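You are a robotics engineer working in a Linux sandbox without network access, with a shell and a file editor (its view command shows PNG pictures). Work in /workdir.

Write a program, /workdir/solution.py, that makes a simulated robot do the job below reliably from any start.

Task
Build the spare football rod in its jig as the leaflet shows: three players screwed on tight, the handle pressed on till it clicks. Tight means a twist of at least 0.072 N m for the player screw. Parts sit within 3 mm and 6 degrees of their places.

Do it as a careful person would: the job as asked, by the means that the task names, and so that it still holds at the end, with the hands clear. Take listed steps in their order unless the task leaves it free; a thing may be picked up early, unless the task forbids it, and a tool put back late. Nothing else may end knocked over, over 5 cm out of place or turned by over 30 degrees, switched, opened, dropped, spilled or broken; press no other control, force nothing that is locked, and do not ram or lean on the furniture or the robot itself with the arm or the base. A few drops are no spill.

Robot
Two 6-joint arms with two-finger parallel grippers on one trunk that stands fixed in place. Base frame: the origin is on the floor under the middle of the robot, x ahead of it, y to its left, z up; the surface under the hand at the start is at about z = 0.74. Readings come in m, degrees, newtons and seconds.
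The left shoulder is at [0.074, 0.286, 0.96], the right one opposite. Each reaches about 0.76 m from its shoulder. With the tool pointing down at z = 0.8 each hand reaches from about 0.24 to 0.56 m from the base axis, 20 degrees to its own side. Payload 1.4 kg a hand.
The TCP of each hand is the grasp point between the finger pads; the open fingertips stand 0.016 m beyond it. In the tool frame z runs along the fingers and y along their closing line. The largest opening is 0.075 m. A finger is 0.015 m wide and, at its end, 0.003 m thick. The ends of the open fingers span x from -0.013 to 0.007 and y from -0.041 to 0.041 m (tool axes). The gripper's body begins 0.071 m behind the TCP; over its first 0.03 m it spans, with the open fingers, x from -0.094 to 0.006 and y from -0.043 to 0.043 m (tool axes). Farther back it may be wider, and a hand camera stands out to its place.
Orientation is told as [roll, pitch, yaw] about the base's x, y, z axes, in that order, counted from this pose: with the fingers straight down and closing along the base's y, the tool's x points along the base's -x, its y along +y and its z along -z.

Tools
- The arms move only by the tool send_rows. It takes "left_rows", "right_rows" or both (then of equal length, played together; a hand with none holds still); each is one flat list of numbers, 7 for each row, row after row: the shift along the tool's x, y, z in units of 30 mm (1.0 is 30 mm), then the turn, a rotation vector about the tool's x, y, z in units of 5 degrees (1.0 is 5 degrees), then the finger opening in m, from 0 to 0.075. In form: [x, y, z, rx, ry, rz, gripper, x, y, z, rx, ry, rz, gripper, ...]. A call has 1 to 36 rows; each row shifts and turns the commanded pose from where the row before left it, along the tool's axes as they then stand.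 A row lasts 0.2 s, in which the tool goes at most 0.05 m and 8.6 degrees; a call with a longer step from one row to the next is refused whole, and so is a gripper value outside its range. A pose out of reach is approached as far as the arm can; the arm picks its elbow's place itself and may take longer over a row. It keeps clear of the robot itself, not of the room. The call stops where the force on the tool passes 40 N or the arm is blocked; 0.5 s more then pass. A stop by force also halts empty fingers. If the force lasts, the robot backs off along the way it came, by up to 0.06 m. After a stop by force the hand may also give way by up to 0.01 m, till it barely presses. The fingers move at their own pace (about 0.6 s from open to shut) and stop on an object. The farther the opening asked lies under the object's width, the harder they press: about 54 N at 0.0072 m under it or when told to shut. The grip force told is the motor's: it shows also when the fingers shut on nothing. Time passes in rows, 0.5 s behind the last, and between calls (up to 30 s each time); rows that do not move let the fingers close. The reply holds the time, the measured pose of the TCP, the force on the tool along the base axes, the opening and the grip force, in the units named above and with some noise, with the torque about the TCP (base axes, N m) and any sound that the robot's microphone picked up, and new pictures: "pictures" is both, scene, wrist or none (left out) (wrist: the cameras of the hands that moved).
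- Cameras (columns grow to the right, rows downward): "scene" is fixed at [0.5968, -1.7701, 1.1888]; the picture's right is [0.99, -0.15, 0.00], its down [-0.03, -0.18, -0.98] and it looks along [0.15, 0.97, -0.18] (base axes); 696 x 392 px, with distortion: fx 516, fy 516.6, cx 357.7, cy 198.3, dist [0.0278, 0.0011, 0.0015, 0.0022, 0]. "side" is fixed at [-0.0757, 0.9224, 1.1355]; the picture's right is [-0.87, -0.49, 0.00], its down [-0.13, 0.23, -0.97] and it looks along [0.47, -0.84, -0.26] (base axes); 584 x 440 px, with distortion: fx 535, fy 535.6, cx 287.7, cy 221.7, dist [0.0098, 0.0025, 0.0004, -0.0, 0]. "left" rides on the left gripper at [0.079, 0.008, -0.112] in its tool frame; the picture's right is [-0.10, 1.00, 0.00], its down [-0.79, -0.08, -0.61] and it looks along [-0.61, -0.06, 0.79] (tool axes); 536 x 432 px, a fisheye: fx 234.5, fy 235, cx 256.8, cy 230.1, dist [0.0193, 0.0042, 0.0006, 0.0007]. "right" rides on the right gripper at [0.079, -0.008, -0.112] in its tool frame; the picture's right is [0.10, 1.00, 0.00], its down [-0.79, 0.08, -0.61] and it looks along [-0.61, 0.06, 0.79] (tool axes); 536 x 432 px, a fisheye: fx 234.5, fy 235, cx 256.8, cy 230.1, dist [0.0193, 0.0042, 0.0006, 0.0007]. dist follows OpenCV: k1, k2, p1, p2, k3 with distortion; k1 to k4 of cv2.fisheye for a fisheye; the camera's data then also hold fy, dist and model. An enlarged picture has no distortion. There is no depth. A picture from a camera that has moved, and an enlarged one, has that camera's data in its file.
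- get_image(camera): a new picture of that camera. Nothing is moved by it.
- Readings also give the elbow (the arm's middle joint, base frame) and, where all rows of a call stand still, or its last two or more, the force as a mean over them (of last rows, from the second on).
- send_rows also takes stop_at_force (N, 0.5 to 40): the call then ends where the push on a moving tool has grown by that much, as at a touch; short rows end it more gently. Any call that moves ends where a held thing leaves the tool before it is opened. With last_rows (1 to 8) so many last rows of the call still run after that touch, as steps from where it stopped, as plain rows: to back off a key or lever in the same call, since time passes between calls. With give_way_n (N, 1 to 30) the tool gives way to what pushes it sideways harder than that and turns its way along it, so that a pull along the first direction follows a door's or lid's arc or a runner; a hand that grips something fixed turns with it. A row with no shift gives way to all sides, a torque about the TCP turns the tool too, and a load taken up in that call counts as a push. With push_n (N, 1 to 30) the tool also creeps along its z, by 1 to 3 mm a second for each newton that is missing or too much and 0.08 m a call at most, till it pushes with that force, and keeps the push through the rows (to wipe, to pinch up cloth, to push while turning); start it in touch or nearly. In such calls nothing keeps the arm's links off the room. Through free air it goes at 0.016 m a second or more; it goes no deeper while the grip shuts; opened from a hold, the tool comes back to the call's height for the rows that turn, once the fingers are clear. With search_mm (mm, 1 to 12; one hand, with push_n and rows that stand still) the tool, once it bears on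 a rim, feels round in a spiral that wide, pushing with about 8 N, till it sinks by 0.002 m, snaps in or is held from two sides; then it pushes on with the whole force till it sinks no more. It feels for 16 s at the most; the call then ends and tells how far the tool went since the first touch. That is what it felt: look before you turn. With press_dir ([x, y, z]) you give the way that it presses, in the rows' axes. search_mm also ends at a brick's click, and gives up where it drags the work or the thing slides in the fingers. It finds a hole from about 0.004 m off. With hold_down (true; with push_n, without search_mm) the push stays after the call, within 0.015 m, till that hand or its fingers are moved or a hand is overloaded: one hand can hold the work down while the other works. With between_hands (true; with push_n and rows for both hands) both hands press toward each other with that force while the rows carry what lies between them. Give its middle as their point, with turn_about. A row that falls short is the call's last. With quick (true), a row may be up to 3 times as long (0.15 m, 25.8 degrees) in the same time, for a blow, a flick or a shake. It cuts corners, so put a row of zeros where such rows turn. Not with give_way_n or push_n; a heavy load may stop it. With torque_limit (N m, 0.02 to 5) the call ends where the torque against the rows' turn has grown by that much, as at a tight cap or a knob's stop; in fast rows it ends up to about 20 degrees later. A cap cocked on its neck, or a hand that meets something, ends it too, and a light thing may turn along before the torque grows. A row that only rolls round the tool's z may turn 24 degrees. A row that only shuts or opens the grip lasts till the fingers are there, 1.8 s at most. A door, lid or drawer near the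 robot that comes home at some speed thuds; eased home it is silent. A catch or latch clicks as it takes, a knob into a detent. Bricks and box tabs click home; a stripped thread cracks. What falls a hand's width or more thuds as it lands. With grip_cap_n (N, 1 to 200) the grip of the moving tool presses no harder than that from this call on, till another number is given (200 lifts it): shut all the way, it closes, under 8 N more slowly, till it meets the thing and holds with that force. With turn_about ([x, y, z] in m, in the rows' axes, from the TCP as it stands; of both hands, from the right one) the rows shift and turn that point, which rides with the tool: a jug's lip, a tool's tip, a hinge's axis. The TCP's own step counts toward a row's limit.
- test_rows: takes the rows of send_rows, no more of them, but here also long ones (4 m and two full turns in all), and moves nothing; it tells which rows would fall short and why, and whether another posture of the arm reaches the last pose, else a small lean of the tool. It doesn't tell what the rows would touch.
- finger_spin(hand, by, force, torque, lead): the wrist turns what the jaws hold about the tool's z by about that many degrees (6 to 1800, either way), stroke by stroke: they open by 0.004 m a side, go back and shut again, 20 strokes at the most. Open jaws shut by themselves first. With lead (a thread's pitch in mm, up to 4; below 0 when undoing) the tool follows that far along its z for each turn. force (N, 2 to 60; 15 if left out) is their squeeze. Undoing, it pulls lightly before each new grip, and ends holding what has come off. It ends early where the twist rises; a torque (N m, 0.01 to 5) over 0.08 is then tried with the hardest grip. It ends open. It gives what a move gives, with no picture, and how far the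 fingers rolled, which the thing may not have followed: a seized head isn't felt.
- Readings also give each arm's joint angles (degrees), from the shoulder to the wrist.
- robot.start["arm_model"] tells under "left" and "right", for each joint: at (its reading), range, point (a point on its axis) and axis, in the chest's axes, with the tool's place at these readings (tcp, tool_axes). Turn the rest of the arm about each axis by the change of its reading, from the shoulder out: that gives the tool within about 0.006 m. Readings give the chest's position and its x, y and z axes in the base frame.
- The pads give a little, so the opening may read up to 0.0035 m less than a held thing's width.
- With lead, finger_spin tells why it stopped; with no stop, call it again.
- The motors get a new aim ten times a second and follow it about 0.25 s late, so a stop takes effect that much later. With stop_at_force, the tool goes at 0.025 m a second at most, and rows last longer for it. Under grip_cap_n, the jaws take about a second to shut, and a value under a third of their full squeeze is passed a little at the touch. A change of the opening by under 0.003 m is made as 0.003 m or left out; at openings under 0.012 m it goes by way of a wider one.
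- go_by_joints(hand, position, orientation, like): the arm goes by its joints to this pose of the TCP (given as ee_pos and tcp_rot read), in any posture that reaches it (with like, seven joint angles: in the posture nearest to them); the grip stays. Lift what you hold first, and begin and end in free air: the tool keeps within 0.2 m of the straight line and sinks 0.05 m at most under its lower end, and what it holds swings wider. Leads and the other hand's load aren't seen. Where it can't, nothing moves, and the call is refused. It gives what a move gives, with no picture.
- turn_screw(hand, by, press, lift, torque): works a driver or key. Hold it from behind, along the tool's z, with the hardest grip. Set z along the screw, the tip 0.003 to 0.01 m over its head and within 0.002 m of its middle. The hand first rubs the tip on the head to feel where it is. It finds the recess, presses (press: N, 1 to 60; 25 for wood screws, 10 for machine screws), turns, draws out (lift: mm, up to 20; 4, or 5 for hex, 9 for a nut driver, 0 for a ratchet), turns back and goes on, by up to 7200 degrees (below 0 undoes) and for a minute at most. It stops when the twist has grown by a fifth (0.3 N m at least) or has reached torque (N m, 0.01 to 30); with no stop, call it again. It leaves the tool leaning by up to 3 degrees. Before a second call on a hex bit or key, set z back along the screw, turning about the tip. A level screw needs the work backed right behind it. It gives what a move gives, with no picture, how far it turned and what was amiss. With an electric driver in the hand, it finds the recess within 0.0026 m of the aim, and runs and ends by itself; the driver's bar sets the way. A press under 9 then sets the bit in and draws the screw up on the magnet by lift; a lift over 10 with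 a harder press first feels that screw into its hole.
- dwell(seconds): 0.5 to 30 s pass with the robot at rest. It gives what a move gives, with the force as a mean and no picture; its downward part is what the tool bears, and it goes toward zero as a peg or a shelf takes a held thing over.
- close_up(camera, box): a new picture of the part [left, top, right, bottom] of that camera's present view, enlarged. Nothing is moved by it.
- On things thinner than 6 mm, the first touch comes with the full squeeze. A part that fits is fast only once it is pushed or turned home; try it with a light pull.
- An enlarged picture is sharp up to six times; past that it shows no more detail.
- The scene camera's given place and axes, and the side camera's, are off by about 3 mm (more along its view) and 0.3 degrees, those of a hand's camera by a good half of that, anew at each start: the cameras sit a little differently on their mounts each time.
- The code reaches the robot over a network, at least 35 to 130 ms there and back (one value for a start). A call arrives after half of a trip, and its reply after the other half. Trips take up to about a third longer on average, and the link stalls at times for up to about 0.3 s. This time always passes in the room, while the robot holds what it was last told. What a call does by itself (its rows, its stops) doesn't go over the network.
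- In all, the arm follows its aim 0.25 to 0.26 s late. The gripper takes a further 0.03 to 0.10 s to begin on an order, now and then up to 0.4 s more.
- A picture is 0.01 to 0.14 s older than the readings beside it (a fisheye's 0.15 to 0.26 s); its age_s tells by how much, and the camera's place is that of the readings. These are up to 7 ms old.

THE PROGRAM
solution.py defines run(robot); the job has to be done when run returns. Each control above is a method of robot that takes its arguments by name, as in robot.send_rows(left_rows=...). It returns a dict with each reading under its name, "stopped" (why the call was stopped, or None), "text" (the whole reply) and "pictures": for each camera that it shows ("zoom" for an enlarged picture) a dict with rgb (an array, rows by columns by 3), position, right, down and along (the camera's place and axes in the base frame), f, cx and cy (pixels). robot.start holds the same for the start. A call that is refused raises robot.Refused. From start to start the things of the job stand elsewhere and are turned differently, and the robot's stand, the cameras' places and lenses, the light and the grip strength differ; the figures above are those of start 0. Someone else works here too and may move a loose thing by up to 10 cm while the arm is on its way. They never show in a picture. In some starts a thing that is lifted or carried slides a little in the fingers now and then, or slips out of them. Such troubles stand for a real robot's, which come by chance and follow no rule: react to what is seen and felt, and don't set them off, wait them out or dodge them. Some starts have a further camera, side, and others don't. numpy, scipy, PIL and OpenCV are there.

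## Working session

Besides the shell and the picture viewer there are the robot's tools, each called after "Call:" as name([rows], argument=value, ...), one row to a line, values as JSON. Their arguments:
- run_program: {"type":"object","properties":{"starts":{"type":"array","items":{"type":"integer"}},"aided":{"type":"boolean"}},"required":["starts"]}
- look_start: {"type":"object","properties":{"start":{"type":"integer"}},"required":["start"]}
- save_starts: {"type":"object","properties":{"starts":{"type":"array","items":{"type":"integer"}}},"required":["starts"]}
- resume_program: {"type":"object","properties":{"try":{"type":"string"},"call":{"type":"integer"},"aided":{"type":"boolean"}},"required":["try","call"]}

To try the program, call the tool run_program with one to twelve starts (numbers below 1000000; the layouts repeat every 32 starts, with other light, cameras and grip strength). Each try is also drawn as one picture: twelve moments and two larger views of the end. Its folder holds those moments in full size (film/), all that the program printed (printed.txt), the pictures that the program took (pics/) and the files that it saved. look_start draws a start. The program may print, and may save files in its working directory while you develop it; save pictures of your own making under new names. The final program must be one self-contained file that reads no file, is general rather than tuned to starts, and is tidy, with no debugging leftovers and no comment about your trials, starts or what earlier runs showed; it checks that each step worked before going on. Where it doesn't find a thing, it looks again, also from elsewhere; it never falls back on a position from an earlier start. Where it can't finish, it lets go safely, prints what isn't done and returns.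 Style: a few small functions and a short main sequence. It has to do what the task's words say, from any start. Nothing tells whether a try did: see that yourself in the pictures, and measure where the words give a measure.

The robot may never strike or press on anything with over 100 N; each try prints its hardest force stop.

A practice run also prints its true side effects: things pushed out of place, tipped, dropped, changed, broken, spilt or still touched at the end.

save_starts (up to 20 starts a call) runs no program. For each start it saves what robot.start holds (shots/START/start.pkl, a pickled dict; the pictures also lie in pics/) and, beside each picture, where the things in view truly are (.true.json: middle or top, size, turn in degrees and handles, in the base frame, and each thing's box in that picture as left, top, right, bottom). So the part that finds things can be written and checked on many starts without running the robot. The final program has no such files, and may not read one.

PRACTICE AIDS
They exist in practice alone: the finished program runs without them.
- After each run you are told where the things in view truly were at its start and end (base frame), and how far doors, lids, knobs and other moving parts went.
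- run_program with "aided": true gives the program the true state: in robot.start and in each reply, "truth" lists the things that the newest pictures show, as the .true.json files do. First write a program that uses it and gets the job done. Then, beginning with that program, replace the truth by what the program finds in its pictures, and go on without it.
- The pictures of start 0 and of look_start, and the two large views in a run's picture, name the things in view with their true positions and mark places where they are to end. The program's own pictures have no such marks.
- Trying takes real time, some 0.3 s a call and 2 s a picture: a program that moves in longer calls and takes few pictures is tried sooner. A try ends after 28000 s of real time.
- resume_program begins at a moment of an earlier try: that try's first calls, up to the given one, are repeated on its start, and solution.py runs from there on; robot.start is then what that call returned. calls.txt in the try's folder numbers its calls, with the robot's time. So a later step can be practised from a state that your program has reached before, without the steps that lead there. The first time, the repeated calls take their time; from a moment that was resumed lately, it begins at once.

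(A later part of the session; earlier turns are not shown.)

```bash
cd /workdir; ls; wc -l src/*.py dev/*.py
```

```text
build.sh
dev
mkstate.py
mont.py
pics
runs
shots
show.py
solution.py
src
start0
   154 src/a_geometry.py
   205 src/b_vision.py
   161 src/c_shapes.py
   225 src/d_arm.py
   115 src/e_bench.py
   188 src/f_find.py
   205 src/g_carry.py
   123 src/h_build.py
    54 dev/calib.py
    25 dev/dbg.py
    38 dev/e1.py
    22 dev/e10.py
    32 dev/e11.py
    27 dev/e12.py
    10 dev/e13.py
    29 dev/e14.py
    13 dev/e15.py
    16 dev/e16.py
    22 dev/e17.py
    28 dev/e18.py
    38 dev/e19.py
    46 dev/e2.py
    31 dev/e20.py
    37 dev/e21.py
    36 dev/e22.py
    21 dev/e3.py
    62 dev/e4.py
    20 dev/e5.py
    34 dev/e6.py
    29 dev/e7.py
    15 dev/e8.py
    23 dev/e9.py
     4 dev/ed.py
    31 dev/fit_arm.py
    18 dev/fit_finger.py
    40 dev/fit_halves.py
    73 dev/fit_joint.py
    39 dev/fit_rest.py
    26 dev/fit_rod.py
    20 dev/fit_screw.py
     1 dev/h.py
    69 dev/hooks.py
    37 dev/kin.py
    26 dev/mv.py
     3 dev/state.py
    19 dev/t_plan.py
     7 dev/t_screws.py
    89 dev/tools.py
   167 dev/vis.py
  2753 total
```

```bash
cd /workdir; cat src/a_geometry.py src/b_vision.py
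```

```text
"""Builds the spare football rod in its jig: back halves, rod, front halves, screws, handle.

Everything is placed in the jig's frame: the origin lies on the rod's line in the middle nest,
x points to the players' heads, y along the rod to the stop and z up. Lengths are in m and angles
in degrees, but shapes are written in mm. Parts are found by fitting their outlines to the hand
cameras' pictures; the jig's outline tells each arm where it truly is.
"""
import copy
import itertools
import time

import cv2
import numpy as np
from scipy.spatial.transform import Rotation

MM = 0.001
X, Y, Z = np.eye(3)
DOWN = np.diag([-1.0, 1.0, -1.0])
TABLE, BOARD = -44 * MM, -14 * MM
NEAR, FAR = np.array([-0.222, -0.63]), np.array([0.25, 0.53])
NESTS = (190 * MM, 0.0, -190 * MM)


class Trouble(Exception):
    """A step did not work."""


# ---------------------------------------------------------------- geometry

def unit(v):
    v = np.asarray(v, float)
    return v / np.maximum(np.linalg.norm(v, axis=-1, keepdims=True), 1e-12)


def pose(R=np.eye(3), p=(0, 0, 0)):
    T = np.zeros(np.broadcast_shapes(np.shape(R)[:-2], np.shape(p)[:-1]) + (4, 4))
    T[..., :3, :3], T[..., :3, 3], T[..., 3, 3] = R, p, 1
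    return T


def shift(x=0, y=0, z=0):
    return pose(p=np.stack(np.broadcast_arrays(x, y, z), -1))


def turn(axis, degrees):
    angle = np.radians(degrees)[..., None, None]
    cross = np.cross(np.eye(3), axis)
    return pose(np.eye(3) + np.sin(angle) * cross + (1 - np.cos(angle)) * cross @ cross)


def inv(T):
    R = np.swapaxes(T[..., :3, :3], -1, -2)
    return pose(R, -(R @ T[..., :3, 3:])[..., 0])


def apply(T, points):
    return np.asarray(points) @ np.swapaxes(T[..., :3, :3], -1, -2) + (T[:3, 3] if T.ndim == 2 else T[..., None, :3, 3])


def twist(move):
    """The pose that a shift and a rotation vector (radians) give."""
    return pose(Rotation.from_rotvec(move[..., 3:]).as_matrix(), move[..., :3])


def untwist(T):
    return np.concatenate([T[..., :3, 3], Rotation.from_matrix(T[..., :3, :3]).as_rotvec()], -1)


def apart(A, B):
    """Distance and angle between two poses."""
    move = untwist(inv(A) @ B)
    return np.linalg.norm(move[..., :3], axis=-1), np.degrees(np.linalg.norm(move[..., 3:], axis=-1))


def between(A, B, steps):
    """Poses along the straight way from A to B, without A."""
    return A @ twist(np.outer(np.arange(1, steps + 1) / steps, untwist(inv(A) @ B)))


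def heading(T):
    return np.degrees(np.arctan2(T[..., 1, 0], T[..., 0, 0]))


def doubt(mm, degrees):
    """The covariance of a pose that is unsure by so much along and about its axes."""
    return np.diag(np.r_[np.ones(3) * mm * MM, np.radians(np.ones(3) * degrees)] ** 2)


def carried(T):
    """The matrix that retells a small move of a frame for the frame that lies at T in it."""
    R = T[:3, :3].T
    return np.block([[R, -R @ np.cross(np.eye(3), T[:3, 3])], [np.zeros((3, 3)), R]])


def round_about(point, radius):
    return np.asarray(point) + radius * np.array([X, -X, Y, -Y])


def upward(T):
    """The steepest way along the jaws' faces."""
    return unit(Z - T[..., 2:3, 1] * T[..., :3, 1])


def hand_at(tip, yaw=0, tilt=0, lean=0):
    """The tool's pose with its fingertips at `tip`; tilt leans it over its camera, lean along its jaws."""
    return pose(p=tip) @ turn(Z, yaw) @ turn(X, lean) @ turn(Y, -np.asarray(tilt)) @ pose(DOWN) @ shift(z=-TIP)


# ---------------------------------------------------------------- kinematics

TIP = 16 * MM
SHOULDERS = {'left': (0.06, 0.3, 0.96), 'right': (0.06, -0.3, 0.96)}
UPPER, FORE, CRANK = 0.264, np.hypot(0.06, 0.245), np.arctan2(0.06, 0.245)
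LINKS = ((Z, (0, 0, 0)), (Y, (0.02, 0, 0)), (Y, (0, 0, UPPER)), (Y, (-0.06, 0, 0.245)), (-X, (0, 0, 0.074)), (Z, (0, 0, 0)))
FLANGE = np.array([0.044, 0, 0.1663])
LIMITS = np.array([[-100, -30, 28, -84, -84, -115], [100, 110, 162, 85, 84, 115]])


def frames(q):
    """The frame of each joint and of the tool, from the shoulder."""
    chain = [np.eye(4)]
    for k, (axis, offset) in enumerate(LINKS):
        chain.append(chain[-1] @ pose(p=offset) @ turn(axis, q[..., k]))
    return chain[1:] + [chain[-1] @ pose(p=FLANGE)]


def forward(q):
    return frames(q)[-1]


def inverse(T):
    """Joint angles for a tool pose told from the shoulder; out of reach, the elbow comes out straight."""
    wrist = T[..., :3, 3] - T[..., :3, :3] @ FLANGE
    yaw = np.degrees(np.arctan2(wrist[..., 1], wrist[..., 0]))
    local = turn(Z, -yaw) @ T
    pitch = np.arctan2(local[..., 0, 2], local[..., 2, 2]) % (2 * np.pi)
    side = np.degrees(np.arcsin(np.clip(local[..., 1, 2], -1, 1)))
    roll = heading(turn(X, side) @ turn(Y, -np.degrees(pitch)) @ local)
    out = np.hypot(wrist[..., 0], wrist[..., 1]) - 0.02 - 0.074 * np.sin(pitch)
    up = wrist[..., 2] - 0.074 * np.cos(pitch)
    bend = np.arccos(np.clip((out ** 2 + up ** 2 - UPPER ** 2 - FORE ** 2) / (2 * UPPER * FORE), -1, 1))
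    shoulder = np.degrees(np.arctan2(out, up) - np.arctan2(FORE * np.sin(bend), UPPER + FORE * np.cos(bend)))
    elbow = np.degrees(bend + CRANK)
    return np.stack([yaw, shoulder, elbow, np.degrees(pitch) - shoulder - elbow, side, roll], -1)


def jacobian(q):
    """The tool's small moves, in its own axes, for a degree of each joint."""
    return untwist(inv(forward(q)) @ forward(q + 0.01 * np.eye(6))).T / 0.01


def spare(q):
    """How many degrees the joints keep from their limits."""
    return np.minimum(q - LIMITS[0], LIMITS[1] - q).min(-1)


# ---------------------------------------------------------------- outlines and how they are fitted

ANY, DARK, LIGHT = (0, 0, 0), (-.58, -.58, -.58), (.58, .58, .58)
BLUE, WARM, RED = (-.9, -.2, .5), (.7, 0, -.7), (.5, -.9, -.4)


class Shape:
    """A thing's edges and solid boxes. An edge point holds its place, its tangent, the normals of the two
    faces that meet there, the radius of their fillet and how the thing's colour differs from what lies behind."""

    def __init__(self, step=2.0):
        self.step, self.rows, self.solids, self.dark = step, np.zeros((0, 16)), [], []

    def add(self, points, tangent, n1, n2, radius, tone):
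        columns = [points * MM, tangent, n1, n2, [radius * MM], tone]
        self.rows = np.vstack([self.rows, np.hstack([np.broadcast_to(c, (len(points), np.shape(c)[-1])) for c in columns])])

    def edge(self, a, b, n1, n2, radius=0, tone=ANY, step=None):
        a, b = np.array(a, float), np.array(b, float)
        n = max(1, int(np.linalg.norm(b - a) / (step or self.step) + 0.37))
        self.add(a + np.outer((np.arange(n) + 0.5) / n, b - a), unit(b - a), unit(n1), unit(n2), radius, tone)

    def solid(self, a, b, inset=0):
        self.solids.append(np.array([np.minimum(a, b) + inset, np.maximum(a, b) - inset]) * MM)

    def box(self, a, b, radius=0, tone=ANY, step=None):
        self.solid(a, b, 0.35 * radius)
        if tone == DARK:
            self.dark.append(self.solids[-1])
        corner = np.array([np.minimum(a, b) + radius, np.maximum(a, b) - radius], float)
        for (j, k), sj, sk in itertools.product(((1, 2), (2, 0), (0, 1)), (0, 1), (0, 1)):
            ends = corner.copy()
            ends[:, j], ends[:, k] = corner[sj, j], corner[sk, k]
            self.edge(*ends, np.eye(3)[j] * (2 * sj - 1), np.eye(3)[k] * (2 * sk - 1), radius, tone, step)

    def ring(self, centre, radius, normal=Z, tone=ANY, n=16, hole=False):
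        """The rim of a round face, or of a hole in a face."""
        u = unit(np.cross(normal, (0.3, 0.5, 0.7)))
        angle = np.arange(n)[:, None] * 2 * np.pi / n
        out = np.cos(angle) * u + np.sin(angle) * np.cross(normal, u)
        self.add(centre + radius * out, np.cross(normal, out), normal, unit(normal + 0.01 * out) if hole else out, 0, tone)

    def tube(self, a, b, radius, tone=ANY, step=None):
        u = unit(np.cross(np.subtract(b, a), (0.3, 0.5, 0.7)))
        v = np.cross(unit(np.subtract(b, a)), u)
        for n1, n2 in ((u, v), (v, -u), (-u, -v), (-v, u)):
            self.edge(a, b, n1, n2, radius, tone, step)


def project(lens, points):
    """The pixels of points that are told in the camera's own axes."""
    off = np.maximum(np.linalg.norm(points[..., :2], axis=-1, keepdims=True), 1e-9)
    if lens.get('model') == 'fisheye':
        angle = np.arctan2(off, points[..., 2:])
        out = angle * np.polyval(np.r_[lens['dist'][::-1], 1], angle ** 2)
    else:
        out = off / np.maximum(points[..., 2:], MM)
    return points[..., :2] / off * out * (lens['f'], lens.get('fy', lens['f'])) + (lens['cx'], lens['cy'])


def sample(image, pixels):
    return cv2.remap(image, pixels.astype(np.float32), None, cv2.INTER_LINEAR, borderMode=cv2.BORDER_REPLICATE)


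class View:
    """A picture, the pose `eye` of its camera, and the pixels that the hand leaves `free`."""

    def __init__(self, picture, eye):
        self.lens, self.eye = picture, eye
        self.rgb = picture['rgb'].astype(np.float32)
        self.free = np.zeros(self.rgb.shape[:2], np.uint8)
        self.free[3:-3, 3:-3] = 1

    def project(self, points):
        return project(self.lens, (points - self.eye[:3, 3]) @ self.eye[:3, :3])

    def sees(self, pixels):
        rows, columns = self.free.shape
        return self.free[np.clip(pixels[..., 1], 0, rows - 1).astype(int), np.clip(pixels[..., 0], 0, columns - 1).astype(int)] > 0

    def cover(self, points, margin):
        """Leaves out what the hull of these points hides."""
        hull = cv2.convexHull(np.clip(self.project(points), -3000, 3000).astype(np.int32))
        cv2.fillConvexPoly(self.free, hull, 0)
        cv2.polylines(self.free, [hull], True, 0, 2 * margin)

    def without(self, things):
        """A copy that also leaves out what these things cover."""
        view = copy.copy(self)
        view.free = self.free.copy()
        for T, (low, high) in ((T, solid) for shape, T in things for solid in shape.solids):
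            points = apply(T, grid(low - 3 * MM, high + 3 * MM, 0.05))
            ahead = apply(inv(self.eye), points)[:, 2] > 0.03
            if ahead.any():
                view.cover(points[ahead], 1)
        return view

    def plan(self, low, high, z, step):
        """The level plane at z as seen from above: its points, their colours and which of them are in view."""
        x, y = np.meshgrid(np.arange(low[0], high[0], step), np.arange(low[1], high[1], step), indexing='ij')
        points = np.stack([x, y, np.full(x.shape, z)], -1)
        pixels = self.project(points)
        return points, sample(self.rgb, pixels), self.sees(pixels)


def behind(points, eye, solids, inset):
    """Which of the points one of the boxes hides from the eye."""
    if not len(solids):
        return np.zeros(len(points), bool)
    t = (np.array(solids) + [[inset], [-inset]] - points[:, None, None]) / ((eye - points)[:, None, None] + 1e-12)
    near, far = t.min(2).max(2), t.max(2).min(2)
    return ((near < far) & (far > 0) & (near < 1)).any(1)


def outline(view, shape, T, others=()):
    """The edge points that show when the shape lies at T: place on the shape, pixel, outward normal, tone."""
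    eye = apply(inv(T), view.eye[:3, 3])
    rows = shape.rows[view.sees(view.project(apply(T, shape.rows[:, :3])))]
    points, tangent, n1, n2, radius, tone = np.split(rows, [3, 6, 9, 12, 13], 1)
    ray = unit(eye - points)
    f1, f2 = (n1 * ray).sum(1), (n2 * ray).sum(1)
    rim, hole = f1 * f2 < 0, ((n1 * n2).sum(1) > 0.99) & (f1 > 0.15)
    crease = (np.minimum(f1, f2) > 0.12) & (radius[:, 0] == 0)
    out = unit(np.cross(tangent, ray))
    out *= np.sign((out * np.where(hole[:, None], n2 - n1, n1 + n2)).sum(1, keepdims=True) + 1e-15)
    points = points + radius * out
    pixels = view.project(apply(T, points))
    normal = unit(view.project(apply(T, points + 0.1 * MM * tangent)) - pixels)[:, ::-1] * (1, -1)
    normal *= np.sign((normal * (view.project(apply(T, points + 0.1 * MM * out)) - pixels)).sum(1, keepdims=True))
    keep = (rim | hole | crease) & view.sees(pixels) & (np.abs((ray * tangent).sum(1)) < 0.96)
    keep[keep] = ~behind(points[keep], eye, shape.solids, 0.25 * MM)
    black = keep & (tone == DARK).all(1) & ~hole
    keep[black] = ~behind((points + 0.6 * MM * out)[black], (points - 0.03 * ray)[black], shape.dark, 0)
    for other, place in others:
        keep[keep] = ~behind(apply(inv(place) @ T, points[keep]), apply(inv(place), view.eye[:3, 3]), other.solids, -0.5 * MM)
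    return points[keep], pixels[keep], normal[keep], (tone * (rim | hole)[:, None])[keep]


def motion(view, T, points, pixels):
    """How the points' pixels follow each of the six small moves of the shape."""
    return np.moveaxis(view.project(apply(T @ twist(np.eye(6) * 1e-5), points)) - pixels, 0, -1) / 1e-5


def contrast(step, tone):
    """How much a colour step, inside less outside, looks like the edge that is expected."""
    return np.where(tone.any(-1), np.maximum((step * tone).sum(-1), 0), 0.7 * np.linalg.norm(step, axis=-1))


def search(view, shape, T, unsure, others=(), tries=1500):
    """Places a shape roughly: ever narrower random tries, scored on ever sharper copies of the picture."""
    rng = np.random.default_rng(0)
    seen = outline(view, shape, T, others)
    if len(seen[0]) < 10:
        return T
    pick = rng.permutation(len(seen[0]))[:160]
    points, pixels, normal, tone = (part[pick] for part in seen)
    spread = np.linalg.cholesky(unsure)
    follow = motion(view, T, points, pixels) @ spread
    width = np.sqrt((follow ** 2).sum((1, 2)).mean() / 2)
    moves = np.vstack([np.zeros(6), rng.normal(size=(tries, 6))])
    for shrink in (0.4, 0.2, 0.1, 0.05):
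        blur = float(np.clip(width * shrink * 0.5, 1.2, 7))
        image = cv2.GaussianBlur(view.rgb, (0, 0), blur * 0.7)
        at = pixels + np.einsum('nij,mj->mni', follow, moves)
        strength = contrast(sample(image, at - blur * normal) - sample(image, at + blur * normal), tone)
        best = moves[np.argsort(0.003 * (moves ** 2).sum(1) - (strength / (strength + 40)).mean(1))[:15]]
        moves = np.vstack([best, best[rng.integers(15, size=tries // 2)] + rng.normal(size=(tries // 2, 6)) * shrink])
    return T @ twist(spread @ best[0])


def peaks(view, pixels, normal, tone, reach):
    """The edges of the picture that lie across each outline point: their offsets and strengths (0 to 1)."""
    k = np.arange(-reach - 2, reach + 3)
    line = pixels[:, None] + k[:, None] * normal[:, None]
    colour = sum(sample(view.rgb, line + side * normal[:, None, ::-1] * (1, -1)) for side in (-1.5, 0, 1.5)) / 3
    step = contrast(colour[:, :-2] - colour[:, 2:], tone[:, None])
    before, here, after = step[:, :-2], step[:, 1:-1], step[:, 2:]
    top = (here >= before) & (here > after) & (here > 4)
    offset = k[2:-2] + 0.5 * (after - before) / np.maximum(2 * here - before - after, 1e-6)
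    return top * offset, top * here / (here + 15) * np.sqrt(here / (here.max(1, keepdims=True) + 1e-6))


def fit(view, shape, T, unsure, others=(), rough=True):
    """Places a shape on the picture's edges. Gives its pose, the share of its outline that was found,
    and the information that the picture holds about the pose."""
    start, prior = T, np.linalg.inv(unsure)
    if rough:
        T = search(view, shape, T, unsure, others)
    for reach in (8, 5, 3):
        points, pixels, normal, tone = outline(view, shape, T, others)
        if len(points) < 10:
            return start, 0.0, np.zeros((6, 6))
        follow = np.einsum('ni,nij->nj', normal, motion(view, T, points, pixels))
        offset, strength = peaks(view, pixels, normal, tone, reach)
        gone, move = untwist(inv(start) @ T), np.zeros(6)
        for width in np.geomspace(reach * 0.6, max(0.6, reach * 0.2), 6):
            weight = strength * np.exp(-0.5 * ((offset - (follow @ move)[:, None]) / width) ** 2)
            weight /= (weight.sum(1, keepdims=True) + 0.15) * max(1.0, width) ** 2
            information = follow.T * weight.sum(1) @ follow
            move = np.linalg.solve(information + prior, follow.T @ (weight * offset).sum(1) - prior @ gone)
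        T = T @ twist(move)
    found = ((np.abs(offset - (follow @ move)[:, None]) < 1.3) & (strength > 0.25)).any(1)
    return T, found.mean(), information
```

```bash
cd /workdir; cat src/c_shapes.py src/d_arm.py
```

```text
# ---------------------------------------------------------------- the things' shapes

def jig_shape():
    shape = Shape(3)
    for y in np.array(NESTS) / MM:
        for side in (1, -1):
            shape.box((-21.9, y + side * 15.5, -14), (22.45, y + side * 20.4, -8.75), 0.9, DARK)
            shape.box((17.55, y + side * 11.4, -14), (22.45, y + side * 15.5, -8.75), 0.9, DARK)
            shape.box((-76.55, y + side * 11.5, -14), (-62.15, y + side * 15.95, -2.75), 0.9, DARK)
        shape.box((-81.45, y - 15.95, -14), (-76.55, y + 15.95, -2.75), 0.9, DARK)
        shape.box((-76.55, y - 11, -14), (-58, y + 11, -8), 0.7, DARK)
    for y in (-222, 246):
        shape.solid((-93, y, -44), (50, y + 32, -32))
    shape.box((-92, -234.9, -32), (50, 289.9, -14), 1.6, ANY, 6)
    shape.box((-19.8, 270.8, -14), (20, 287.9, 13.8), 1.5, WARM)
    return shape


def half_shape(up):
    """A player's front (up = 1) or back (-1) half, from the rod's line on its parting face, head to x."""
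    shape, top = Shape(), up * 14
    shape.box((-76, -10.9, 0), (-61.4, 10.9, up * 8), 0.2, DARK)
    shape.box((-61.4, -7.75, 0), (-37.1, 7.75, up * 6.6), 1.4, BLUE)
    shape.box((-37.1, -12.5, 0), (-22.2, 12.5, up * 10.5), 1.7, LIGHT)
    shape.solid((-22.2, -15, up * 8.2), (17, 15, top))
    shape.solid((17, -8, 0), (34, 8, up * 7))
    for x, out in ((-22.2, -X), (17, X)):
        groove = out[0] * 8.2
        shape.solid((x, -15, 0), (groove, 15, top))
        shape.edge((x, -15, 0), (x, 15, 0), out, -up * Z, 0, BLUE)
        shape.edge((x, -15, top), (x, 15, top), out, up * Z, 0, BLUE)
        shape.edge((groove, -15, 0), (groove, 15, 0), -out, -up * Z)
        for side in (1, -1):
            shape.edge((x, side * 15, 0), (x, side * 15, top), out, side * Y, 0, BLUE)
            shape.edge((x, side * 15, 0), (groove, side * 15, 0), -up * Z, side * Y, 0, BLUE)
    for side in (1, -1):
        shape.edge((-22.2, side * 15, top), (17, side * 15, top), up * Z, side * Y, 0, BLUE)
    if up > 0:
        shape.ring((0, 0, 14), 2.7, Z, DARK, 16, hole=True)
        for x, out in ((-18.7, -X), (-13.4, X)):
            shape.edge((x, -14, 14), (x, 14, 14), Z, Z + 0.01 * out, 0, LIGHT, 1.5)
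    else:
        shape.ring((0, 0, -7.7), 3.8, Z, WARM, 16, hole=True)
        shape.ring((26.1, 0, 0), 9.85, Z, ANY, 24)
    return shape


def handle_shape():
    """The handle, from its middle, with the bore to x."""
    shape = Shape(3)
    sides = turn(X, np.arange(-1, 8) * 45.0)[:, :3, 1]
    corners = turn(X, np.arange(9) * 45.0 - 22.5)[:, :3, 1] / np.cos(np.pi / 8)
    for before, side, a, b in zip(sides, sides[1:], corners, corners[1:]):
        shape.edge(15.45 * a - 46.7 * X, 15.45 * a + 46.7 * X, before, side, 0, WARM, 5)
        for out in (X, -X):
            shape.edge(15.45 * a + 46.7 * out, 15.45 * b + 46.7 * out, side, side + out, 0, WARM)
            shape.edge(12 * a + 50 * out, 12 * b + 50 * out, out, side + out, 0, WARM)
    shape.solid((-47, -15, -6.4), (47, 15, 6.4))
    shape.solid((-47, -10.9, -10.9), (47, 10.9, 10.9))
    shape.solid((-47, -6.4, -15), (47, 6.4, 15))
    return shape


def rod_shape():
    """The rod, from its middle hole, with the plain end to x. It mirrors the room: only its holes and its ring show well."""
    shape = Shape(1.5)
    shape.solid((-330, -7.4, -3), (270, 7.4, 3))
    shape.solid((-330, -5.6, -5.6), (270, 5.6, 5.6))
    shape.solid((-330, -3, -7.4), (270, 3, 7.4))
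    shape.tube((-284.6, 0, 0), (-274.7, 0, 0), 8, RED)
    out = turn(X, np.arange(0, 360, 12.0))[:, :3, 1]
    for x, away in ((-284.6, -X), (-274.7, X)):
        shape.add(x * X + 8 * out, np.cross(X, out), out, unit(out + 0.01 * away), 0, RED)
    away = turn(Z, np.arange(0, 360, 15.0))[:, :3, 0]
    out = away * Y * 3 / 8 + np.sqrt(1 - (away[:, 1:2] * 3 / 8) ** 2) * Z
    for x in np.array(NESTS) / MM:
        shape.add(8 * out + (x + 3 * away) * X, unit(np.cross(out, away)), out, unit(out + 0.01 * away), 0, ANY)
    return shape


def end_shape():
    """The end of the rod that stands out of the jig, in the jig's frame."""
    shape = Shape(2)
    shape.tube((0, -328.5, 0), (0, -240, 0), 8)
    shape.tube((0, -284.6, 0), (0, -274.7, 0), 8, RED, 0.7)
    shape.ring((0, -330, 0), 6.8, -Y, ANY, 48)
    out = turn(Y, np.arange(0, 360, 8.0))[:, :3, 0]
    for y, away in ((-284.6, -Y), (-274.7, Y)):
        shape.add(y * Y + 8 * out, np.cross(Y, out), out, unit(out + 0.01 * away), 0, RED)
    return shape


def rest_shape(shape):
    """Adds the rod's rest to a shape, in the frame of the rod that lies in it."""
    shape.box((-230, -16, -22), (170, 16, -18), 1.5, WARM, 4)
    for x, side in itertools.product((-230, 150), (1, -1)):
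        shape.box((x, side * 8, -18), (x + 20, side * 16, 0.9), 0.5, WARM)
    return shape


def screw_shape():
    """A screw, from the top of its head, with the tip to x."""
    shape = Shape(1)
    shape.tube((1, 0, 0), (4, 0, 0), 4.45, ANY, 0.5)
    shape.tube((4.5, 0, 0), (30.3, 0, 0), 2.4, ANY, 0.7)
    for x, radius, normal in ((0, 3.4, -X), (4, 4.45, X), (31, 1.85, X)):
        shape.ring((x, 0, 0), radius, normal, ANY, 24)
    shape.solid((0.3, -3.3, -3.3), (3.9, 3.3, 3.3))
    shape.solid((4, -1.8, -1.8), (30.8, 1.8, 1.8))
    return shape


def block_shape(*boxes, tone=WARM):
    shape = Shape(4)
    for low, high in boxes:
        shape.box(low, high, 0, tone)
    return shape


def tips_shape(opening):
    """The fingertips as the hand's own camera sees them."""
    shape = Shape(1)
    for side in (1, -1):
        y = side * opening / MM / 2
        shape.edge((6, y + side * 3, 14), (6, y + side * 6.5, -10), X, side * Y, 0, DARK)
        shape.edge((6, y + side * 0.5, 16), (6, y + side * 2.5, 16), X, Z, 0, DARK, 0.25)
        shape.edge((-8, y, 13), (-30, y, -9), -side * Y, Z - X, 0, DARK)
    return shape


JIG, BACK, FRONT, HANDLE, SCREW = jig_shape(), half_shape(-1), half_shape(1), handle_shape(), screw_shape()
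ROD, ROD_END, ROD_REST, RESTING_ROD = rod_shape(), end_shape(), rest_shape(Shape()), rest_shape(rod_shape())
SCREW_BLOCK = block_shape(((-20, -50, -20), (20, 50, 0)))
TOOL_BLOCK = block_shape(((-52, -35, -70), (52, 35, 0)))
TOOL_BLOCK.solid((-30, -30, 0), (30, 30, 165))
SCREWDRIVER = block_shape(((-50, -17, -15), (55, 17, 17)), ((55, -5, -15), (158, 5, 4)))
LEAFLET = block_shape(*(((20 * k, -260, 0), (200, 260, 35 * k + 25)) for k in range(8)))
UNSEEN = block_shape(((-300, -750, 0), (250, 650, 40)), ((230, -750, 0), (400, 650, 270)), ((0, -560, 0), (130, -400, 235)))
FINGER = np.array([(x, y, z) for z, back, thick in ((16, -6, 3), (-12, -34, 6.5), (-45, -70, 19), (-71, -94, 30))
                   for x in (6, back) for y in (0, thick)]) * MM
PALM = np.array(list(itertools.product((-94, 6), (-62, 62), (-71, -130)))) * MM
CAMERA = np.array([79, 0, -112]) * MM


def grid(low, high, step):
    """Points on the faces of a box."""
    points = np.array(list(itertools.product(*(np.linspace(a, b, int(np.ceil((b - a) / step)) + 1) for a, b in zip(low, high)))))
    return points[(np.isclose(points, low) | np.isclose(points, high)).any(1)]


BLADE = np.array([(x, y, z) for z in np.array([16, 13, 10, 6, 2, -3, -8, -14, -22, -32, -45, -58]) * MM
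                  for back, thick in [[np.interp(-z, -FINGER[3::4, 2], FINGER[3::4, k]) for k in (0, 1)]]
                  for x in np.linspace(6 * MM, back, 4) for y in (0, thick)])
WRIST = np.vstack([grid(PALM.min(0), PALM.max(0), 0.034), grid((-0.075, -0.03, -0.2), (-0.013, 0.03, -0.13), 0.035),
                   CAMERA + grid((-0.012, -0.02, -0.012), (0.012, 0.02, 0.012), 0.024), CAMERA - (0.04, 0, 0)])


def finger(side, opening, points=FINGER):
    return (points + opening / 2 * Y) * (1, side, 1)


# ---------------------------------------------------------------- an arm

STICTION = np.array([0.28, 0.85, 0.5, 0.35, 0.45, 0.45])
PLAY = np.array([0.18, 0, 0, 0, 0, 0.2])
STIFFNESS = np.array([80, 80, 70, 20, 10, 10])
FLAT = np.array([1, 1, 0, 0, 0, 1])
SHAKE = np.array([0, 0, 0, 0, 1.5, 1.5])
DRIFT = doubt(1.0, 0.4)
STRIDE = np.array([1.5, 1.5, 1.5, 2.5, 2.5, 3.5])
BASE, OFFSET, SAG, MOUNT, REST = (slice(a, b) for a, b in ((0, 3), (3, 9), (9, 12), (12, 18), (18, 24)))


def camera_axes(picture):
    return Rotation.from_matrix(np.array([picture['right'], picture['down'], picture['along']]).T).as_matrix()


def yielding(q, load):
    """How far the joints yield when the tool exerts a load: a force, and the point on the tool where it acts."""
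    force = load[0] @ forward(q)[:3, :3]
    return np.degrees(np.degrees(np.r_[force, np.cross(load[1], force)] @ jacobian(q)) / STIFFNESS)


class Arm:
    """An arm with its camera. Its readings are off, so a Kalman filter, fed with views of the jig and the fingers,
    keeps an `error`: the shoulder's place, the joints' offsets and sag, the camera's seat, and a rest that drifts."""

    def __init__(self, robot, hand):
        self.robot, self.hand, self.opening, self.parked = robot, hand, 0.075, False
        self.side = 1 if hand == 'left' else -1
        self.error = np.r_[np.subtract(SHOULDERS[hand], (0.5, 0.15, 0.74 - TABLE)), np.zeros(6), 0.15, 0.5, 0.8, np.zeros(12)]
        self.unsure = np.diag(np.r_[0.1, 0.1, 0.005, 1, 1, 1, 3, 3, 3, 0.3, 0.4, 0.4,
                                    np.diag(doubt((2, 2, 3), 0.35)) ** 0.5, np.diag(DRIFT) ** 0.5] ** 2)
        self.q, self.slack = None, np.zeros(6)
        self.read(robot.start)
        self.command, self.aim, self.load = forward(self.q), self.q, np.zeros((2, 3))
        self.lens = robot.start['pictures'][hand]
        self.seat = pose(self.told[:3, :3].T @ camera_axes(self.lens), CAMERA + self.side * 7.7 * MM * Y)

    def read(self, reply):
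        self.reply, self.width = reply, reply[self.hand + '_grip_width']
        R = Rotation.from_euler('xyz', reply[self.hand + '_tcp_rot'], degrees=True).as_matrix()
        self.told = pose(R @ DOWN, reply[self.hand + '_ee_pos'])
        q = inverse(pose(p=-np.array(SHOULDERS[self.hand])) @ self.told)
        if self.q is not None:
            self.slack = np.clip(self.slack - (q - self.q), -PLAY, PLAY)
            distance, angle = apart(forward(self.q), forward(q))
            keep = np.r_[np.ones(18), np.full(6, np.exp(-(distance + angle * 0.003) / 0.2))]
            self.error *= keep
            self.unsure *= np.outer(keep, keep)
            self.unsure[REST, REST] += DRIFT * (1 - keep[-1] ** 2) + doubt(0.2, 0.05)
        self.q = q

    def bend(self, q, error):
        """What the joints' true angles have beyond their readings."""
        return error[..., OFFSET] + error[..., SAG] * np.sin(np.radians(q[..., 1:4].cumsum(-1))) @ np.eye(6)[1:4]

    def at(self, q, error=None):
        """Where the tool truly is at these readings."""
        error = self.error if error is None else error
        return pose(p=error[..., BASE]) @ forward(q + self.bend(q, error)) @ twist(error[..., REST])

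    def joints(self, T):
        """The readings at which the tool truly is at T."""
        q = inverse(pose(p=-self.error[BASE]) @ T @ inv(twist(self.error[REST])))
        return q - self.bend(q - self.bend(q, self.error), self.error)

    @property
    def tool(self):
        return self.at(self.q + self.slack)

    def mount(self, error):
        return self.seat @ twist(error[..., MOUNT])

    def camera(self, error):
        return self.at(self.q + self.slack, error) @ self.mount(error)

    def effect(self, shown):
        """How a pose that depends on `error` follows each part of it."""
        return untwist(inv(shown(self.error)) @ shown(self.error + 1e-6 * np.eye(24))).T / 1e-6

    def doubt_of(self, T):
        """How unsure the arm is of where a thing that lies at T shows in its pictures."""
        effect = self.effect(lambda error: inv(self.camera(error)) @ T)
        return effect @ self.unsure @ effect.T

    def learn(self, shown, seen, information):
        """Takes in the pose `seen` that a picture gives for what `shown` works out from the error."""
        noise = np.linalg.inv(information + np.linalg.inv(doubt(1000, 300))) + doubt(0.1, 0.05)
        before = self.error.copy()
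        for _ in range(3):
            effect = self.effect(shown)
            gain = self.unsure @ effect.T @ np.linalg.inv(effect @ self.unsure @ effect.T + noise)
            self.error = before + gain @ (untwist(inv(shown(self.error)) @ seen) + effect @ (self.error - before))
        self.unsure -= gain @ effect @ self.unsure

    def reaches(self, q):
        """Whether these readings keep within the joints' ranges and off the beam under the shoulders."""
        x, _, z = np.moveaxis(apply(forward(q), [(-0.044, 0, -0.06), CAMERA]), -1, 0)
        return (spare(q) > 0) & (np.hypot(x + 0.01, np.maximum(z + 0.182, 0)) > (0.205, 0.15)).all(-1)

    def rows(self, way):
        """The rows that lead the commanded pose through these poses. The robot rounds each; the next makes up for it."""
        rows, command = [], self.command
        for goal in way:
            distance, angle = apart(command, goal)
            for T in between(command, goal, int(max(distance / 0.048, angle / 8.4)) + 1):
                move = untwist(inv(command) @ T)
                move = np.r_[move[:3].round(4), np.radians(np.degrees(move[3:]).round(2))]
                command = command @ twist(move)
                rows.append((np.r_[move[:3] / 0.03, np.degrees(move[3:]) / 5, self.opening], command))
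        return rows

    def send(self, aims, opening=None, load=None, **options):
        """Commands joint angles, one after the other, ahead by as much as the joints yield to the load, which changes evenly."""
        self.opening = self.opening if opening is None else opening
        aims = np.atleast_2d(aims)
        loads = np.linspace(self.load, self.load if load is None else load, len(aims) + 1)[1:]
        rows = self.rows(forward(aims + [yielding(*both) for both in zip(aims, loads)]))
        self.aim, self.load = aims[-1], loads[-1]
        for first in range(0, len(rows), 36):
            numbers, commands = map(np.array, zip(*rows[first:first + 36]))
            order = {self.hand + '_rows': numbers.ravel().tolist()}
            if apart(self.command, commands)[0].max() > 0.03 and 'fall short' in self.robot.test_rows(**order)['text']:
                raise Trouble('the arm cannot go that way')
            self.read(self.robot.send_rows(**order, **options))
            self.command = commands[-1]
            if self.reply['stopped']:
                reason = self.reply['stopped']
                self.relax()
                raise Trouble('the arm was stopped: %s' % reason)

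    def relax(self):
        """Commands the very pose that is read."""
        self.command, self.aim, self.load = forward(self.q), self.q, np.zeros((2, 3))
        self.read(self.robot.go_by_joints(hand=self.hand, position=self.reply[self.hand + '_ee_pos'],
                                          orientation=self.reply[self.hand + '_tcp_rot']))

    def follow(self, way, opening=None, **options):
        """Goes through these readings, each joint commanded ahead by as much as it sticks."""
        aims, lead, rest = [], np.clip(self.aim - self.q, -STICTION, STICTION), self.q + self.slack
        for q in way:
            moving = np.abs(q - rest) > 0.1
            lead = np.where(moving, np.sign(q - rest) * (0.9 * STICTION + PLAY), lead)
            rest = np.where(moving, q, rest)
            aims.append(q + lead)
        self.send(aims, opening, **options)

    def glide(self, T, opening=None, step=0.012, **options):
        """Goes straight to T."""
        distance, angle = apart(self.tool, T)
        way = self.joints(between(self.tool, T, int(max(distance / step, angle / 5)) + 1))
        if spare(way).min() < -2.5:
            raise Trouble('a pose is out of reach')
        self.follow(way, opening, **options)

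    def peck(self, goal, hold, back):
        """Backs off and comes afresh, always in the same manner, so that the frame at `hold` on the tool misses the goal
        by much the same each time; gives that miss. The first joint is too coarse for small steps: the wrist stands in."""
        q, top = (self.joints(pose(p=step) @ goal @ inv(hold)) for step in (0 * back, back))
        lead = np.where(np.abs(q - top) > 0.3, 0.8 * np.sign(q - top) * STICTION, -0.17 * SHAKE)
        gap = self.q[0] + self.slack[0] - q[0]
        if abs(gap) < 0.35 and lead[0] == 0:
            follow = carried(hold) @ jacobian(q) * np.array([[1], [1], [1], [0.02], [0.02], [0.05]])
            step = np.r_[self.aim[0] - q[0], -gap * np.linalg.lstsq(follow[:, 1:], follow[:, 0], rcond=None)[0]]
        else:
            step = np.eye(6)[0] * -np.sign(gap) * (lead[0] == 0) * (0.8 * STICTION + PLAY)
        way = [top - lead + SHAKE] * 2 + [top - lead] * 2 + list(np.linspace(top, q, 5)[1:] + lead)
        self.send(way + step)
        return untwist(inv(goal) @ self.tool @ hold)

    def land(self, T, tolerance, touch=False):
        """Brings the tool to T, within the tolerance if a few tries do it; with `touch`, its fingertips feel for the table there."""
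        tip, miss = pose(T[:3, :3].T, TIP * Z), np.zeros(6)
        learnt = FLAT if touch else np.ones(6)
        for gain in (0.7, 0.5, 0.4, 0.3, 0.3, 0.3):
            miss += gain * learnt * (self.peck(T @ tip @ twist(-miss) @ shift(z=-5 * MM * touch), tip, 20 * MM * upward(T)) - miss)
            if np.linalg.norm((untwist(inv(T @ tip) @ self.tool @ tip) * learnt)[:3]) < tolerance:
                break

    def grip(self, opening, force=200):
        self.send([self.aim] * 3, opening, grip_cap_n=force)

    def look(self, points=None, margin=12):
        """The camera's whole picture, or an enlarged one of these points."""
        time.sleep(0.25)
        if points is None:
            picture = self.robot.get_image(camera=self.hand)['pictures'][self.hand]
        else:
            size = np.array(self.lens['rgb'].shape[1::-1])
            pixels = np.clip(project(self.lens, apply(inv(self.camera(self.error)), points)), 0, size)
            half = np.clip(np.ptp(pixels, axis=0).max() / 2 + margin, 40, 150)
            middle = np.clip((pixels.min(0) + pixels.max(0)) / 2, half * 0.8, size - half * 0.8)
            box = np.clip([middle - half, middle + half], 0, size).astype(int).ravel().tolist()
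            picture = self.robot.close_up(camera=self.hand, box=box)['pictures']['zoom']
        aside = pose((self.told @ self.seat)[:3, :3].T @ camera_axes(picture))
        view = View(picture, self.camera(self.error) @ aside)
        view.aside, margin = aside, int(picture['f'] / 90) + 1
        for side, k in itertools.product((1, -1), (0, 4, 8)):
            view.cover(apply(self.tool, finger(side, self.width)[k:k + 8]), margin)
        view.cover(apply(self.tool, PALM), margin)
        return view

    def fix(self, view, others=(), shape=JIG, guess=np.eye(4), unsure=None):
        """Finds the jig in the view and learns from it where the tool is; says whether that worked."""
        unsure = 2 * self.doubt_of(np.eye(4)) if unsure is None else unsure
        if len(outline(view, shape, guess, others)[0]) < 35:
            return False
        seen, share, information = fit(view, shape, guess, unsure, others)
        note('fix', view, Thing(shape, guess), seen, share)
        if share < 0.55:
            return False
        self.learn(lambda error: inv(self.camera(error)), inv(self.camera(self.error)) @ seen, information / 4)
        view.eye = self.camera(self.error) @ view.aside
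        return True

    def find_fingers(self):
        """Learns from the open fingertips how the camera truly sits on the hand."""
        view = self.look(apply(self.tool, [(0, side * 0.045, z) for side in (1, -1) for z in (TIP, -0.02)]))
        view.free[3:-3, 3:-3] = 1
        seen, share, information = fit(view, tips_shape(self.width), self.tool, doubt(2, 0.3))
        if share > 0.6:
            self.learn(lambda error: inv(self.mount(error)), inv(self.camera(self.error)) @ seen, information / 16)
        return share > 0.6
```

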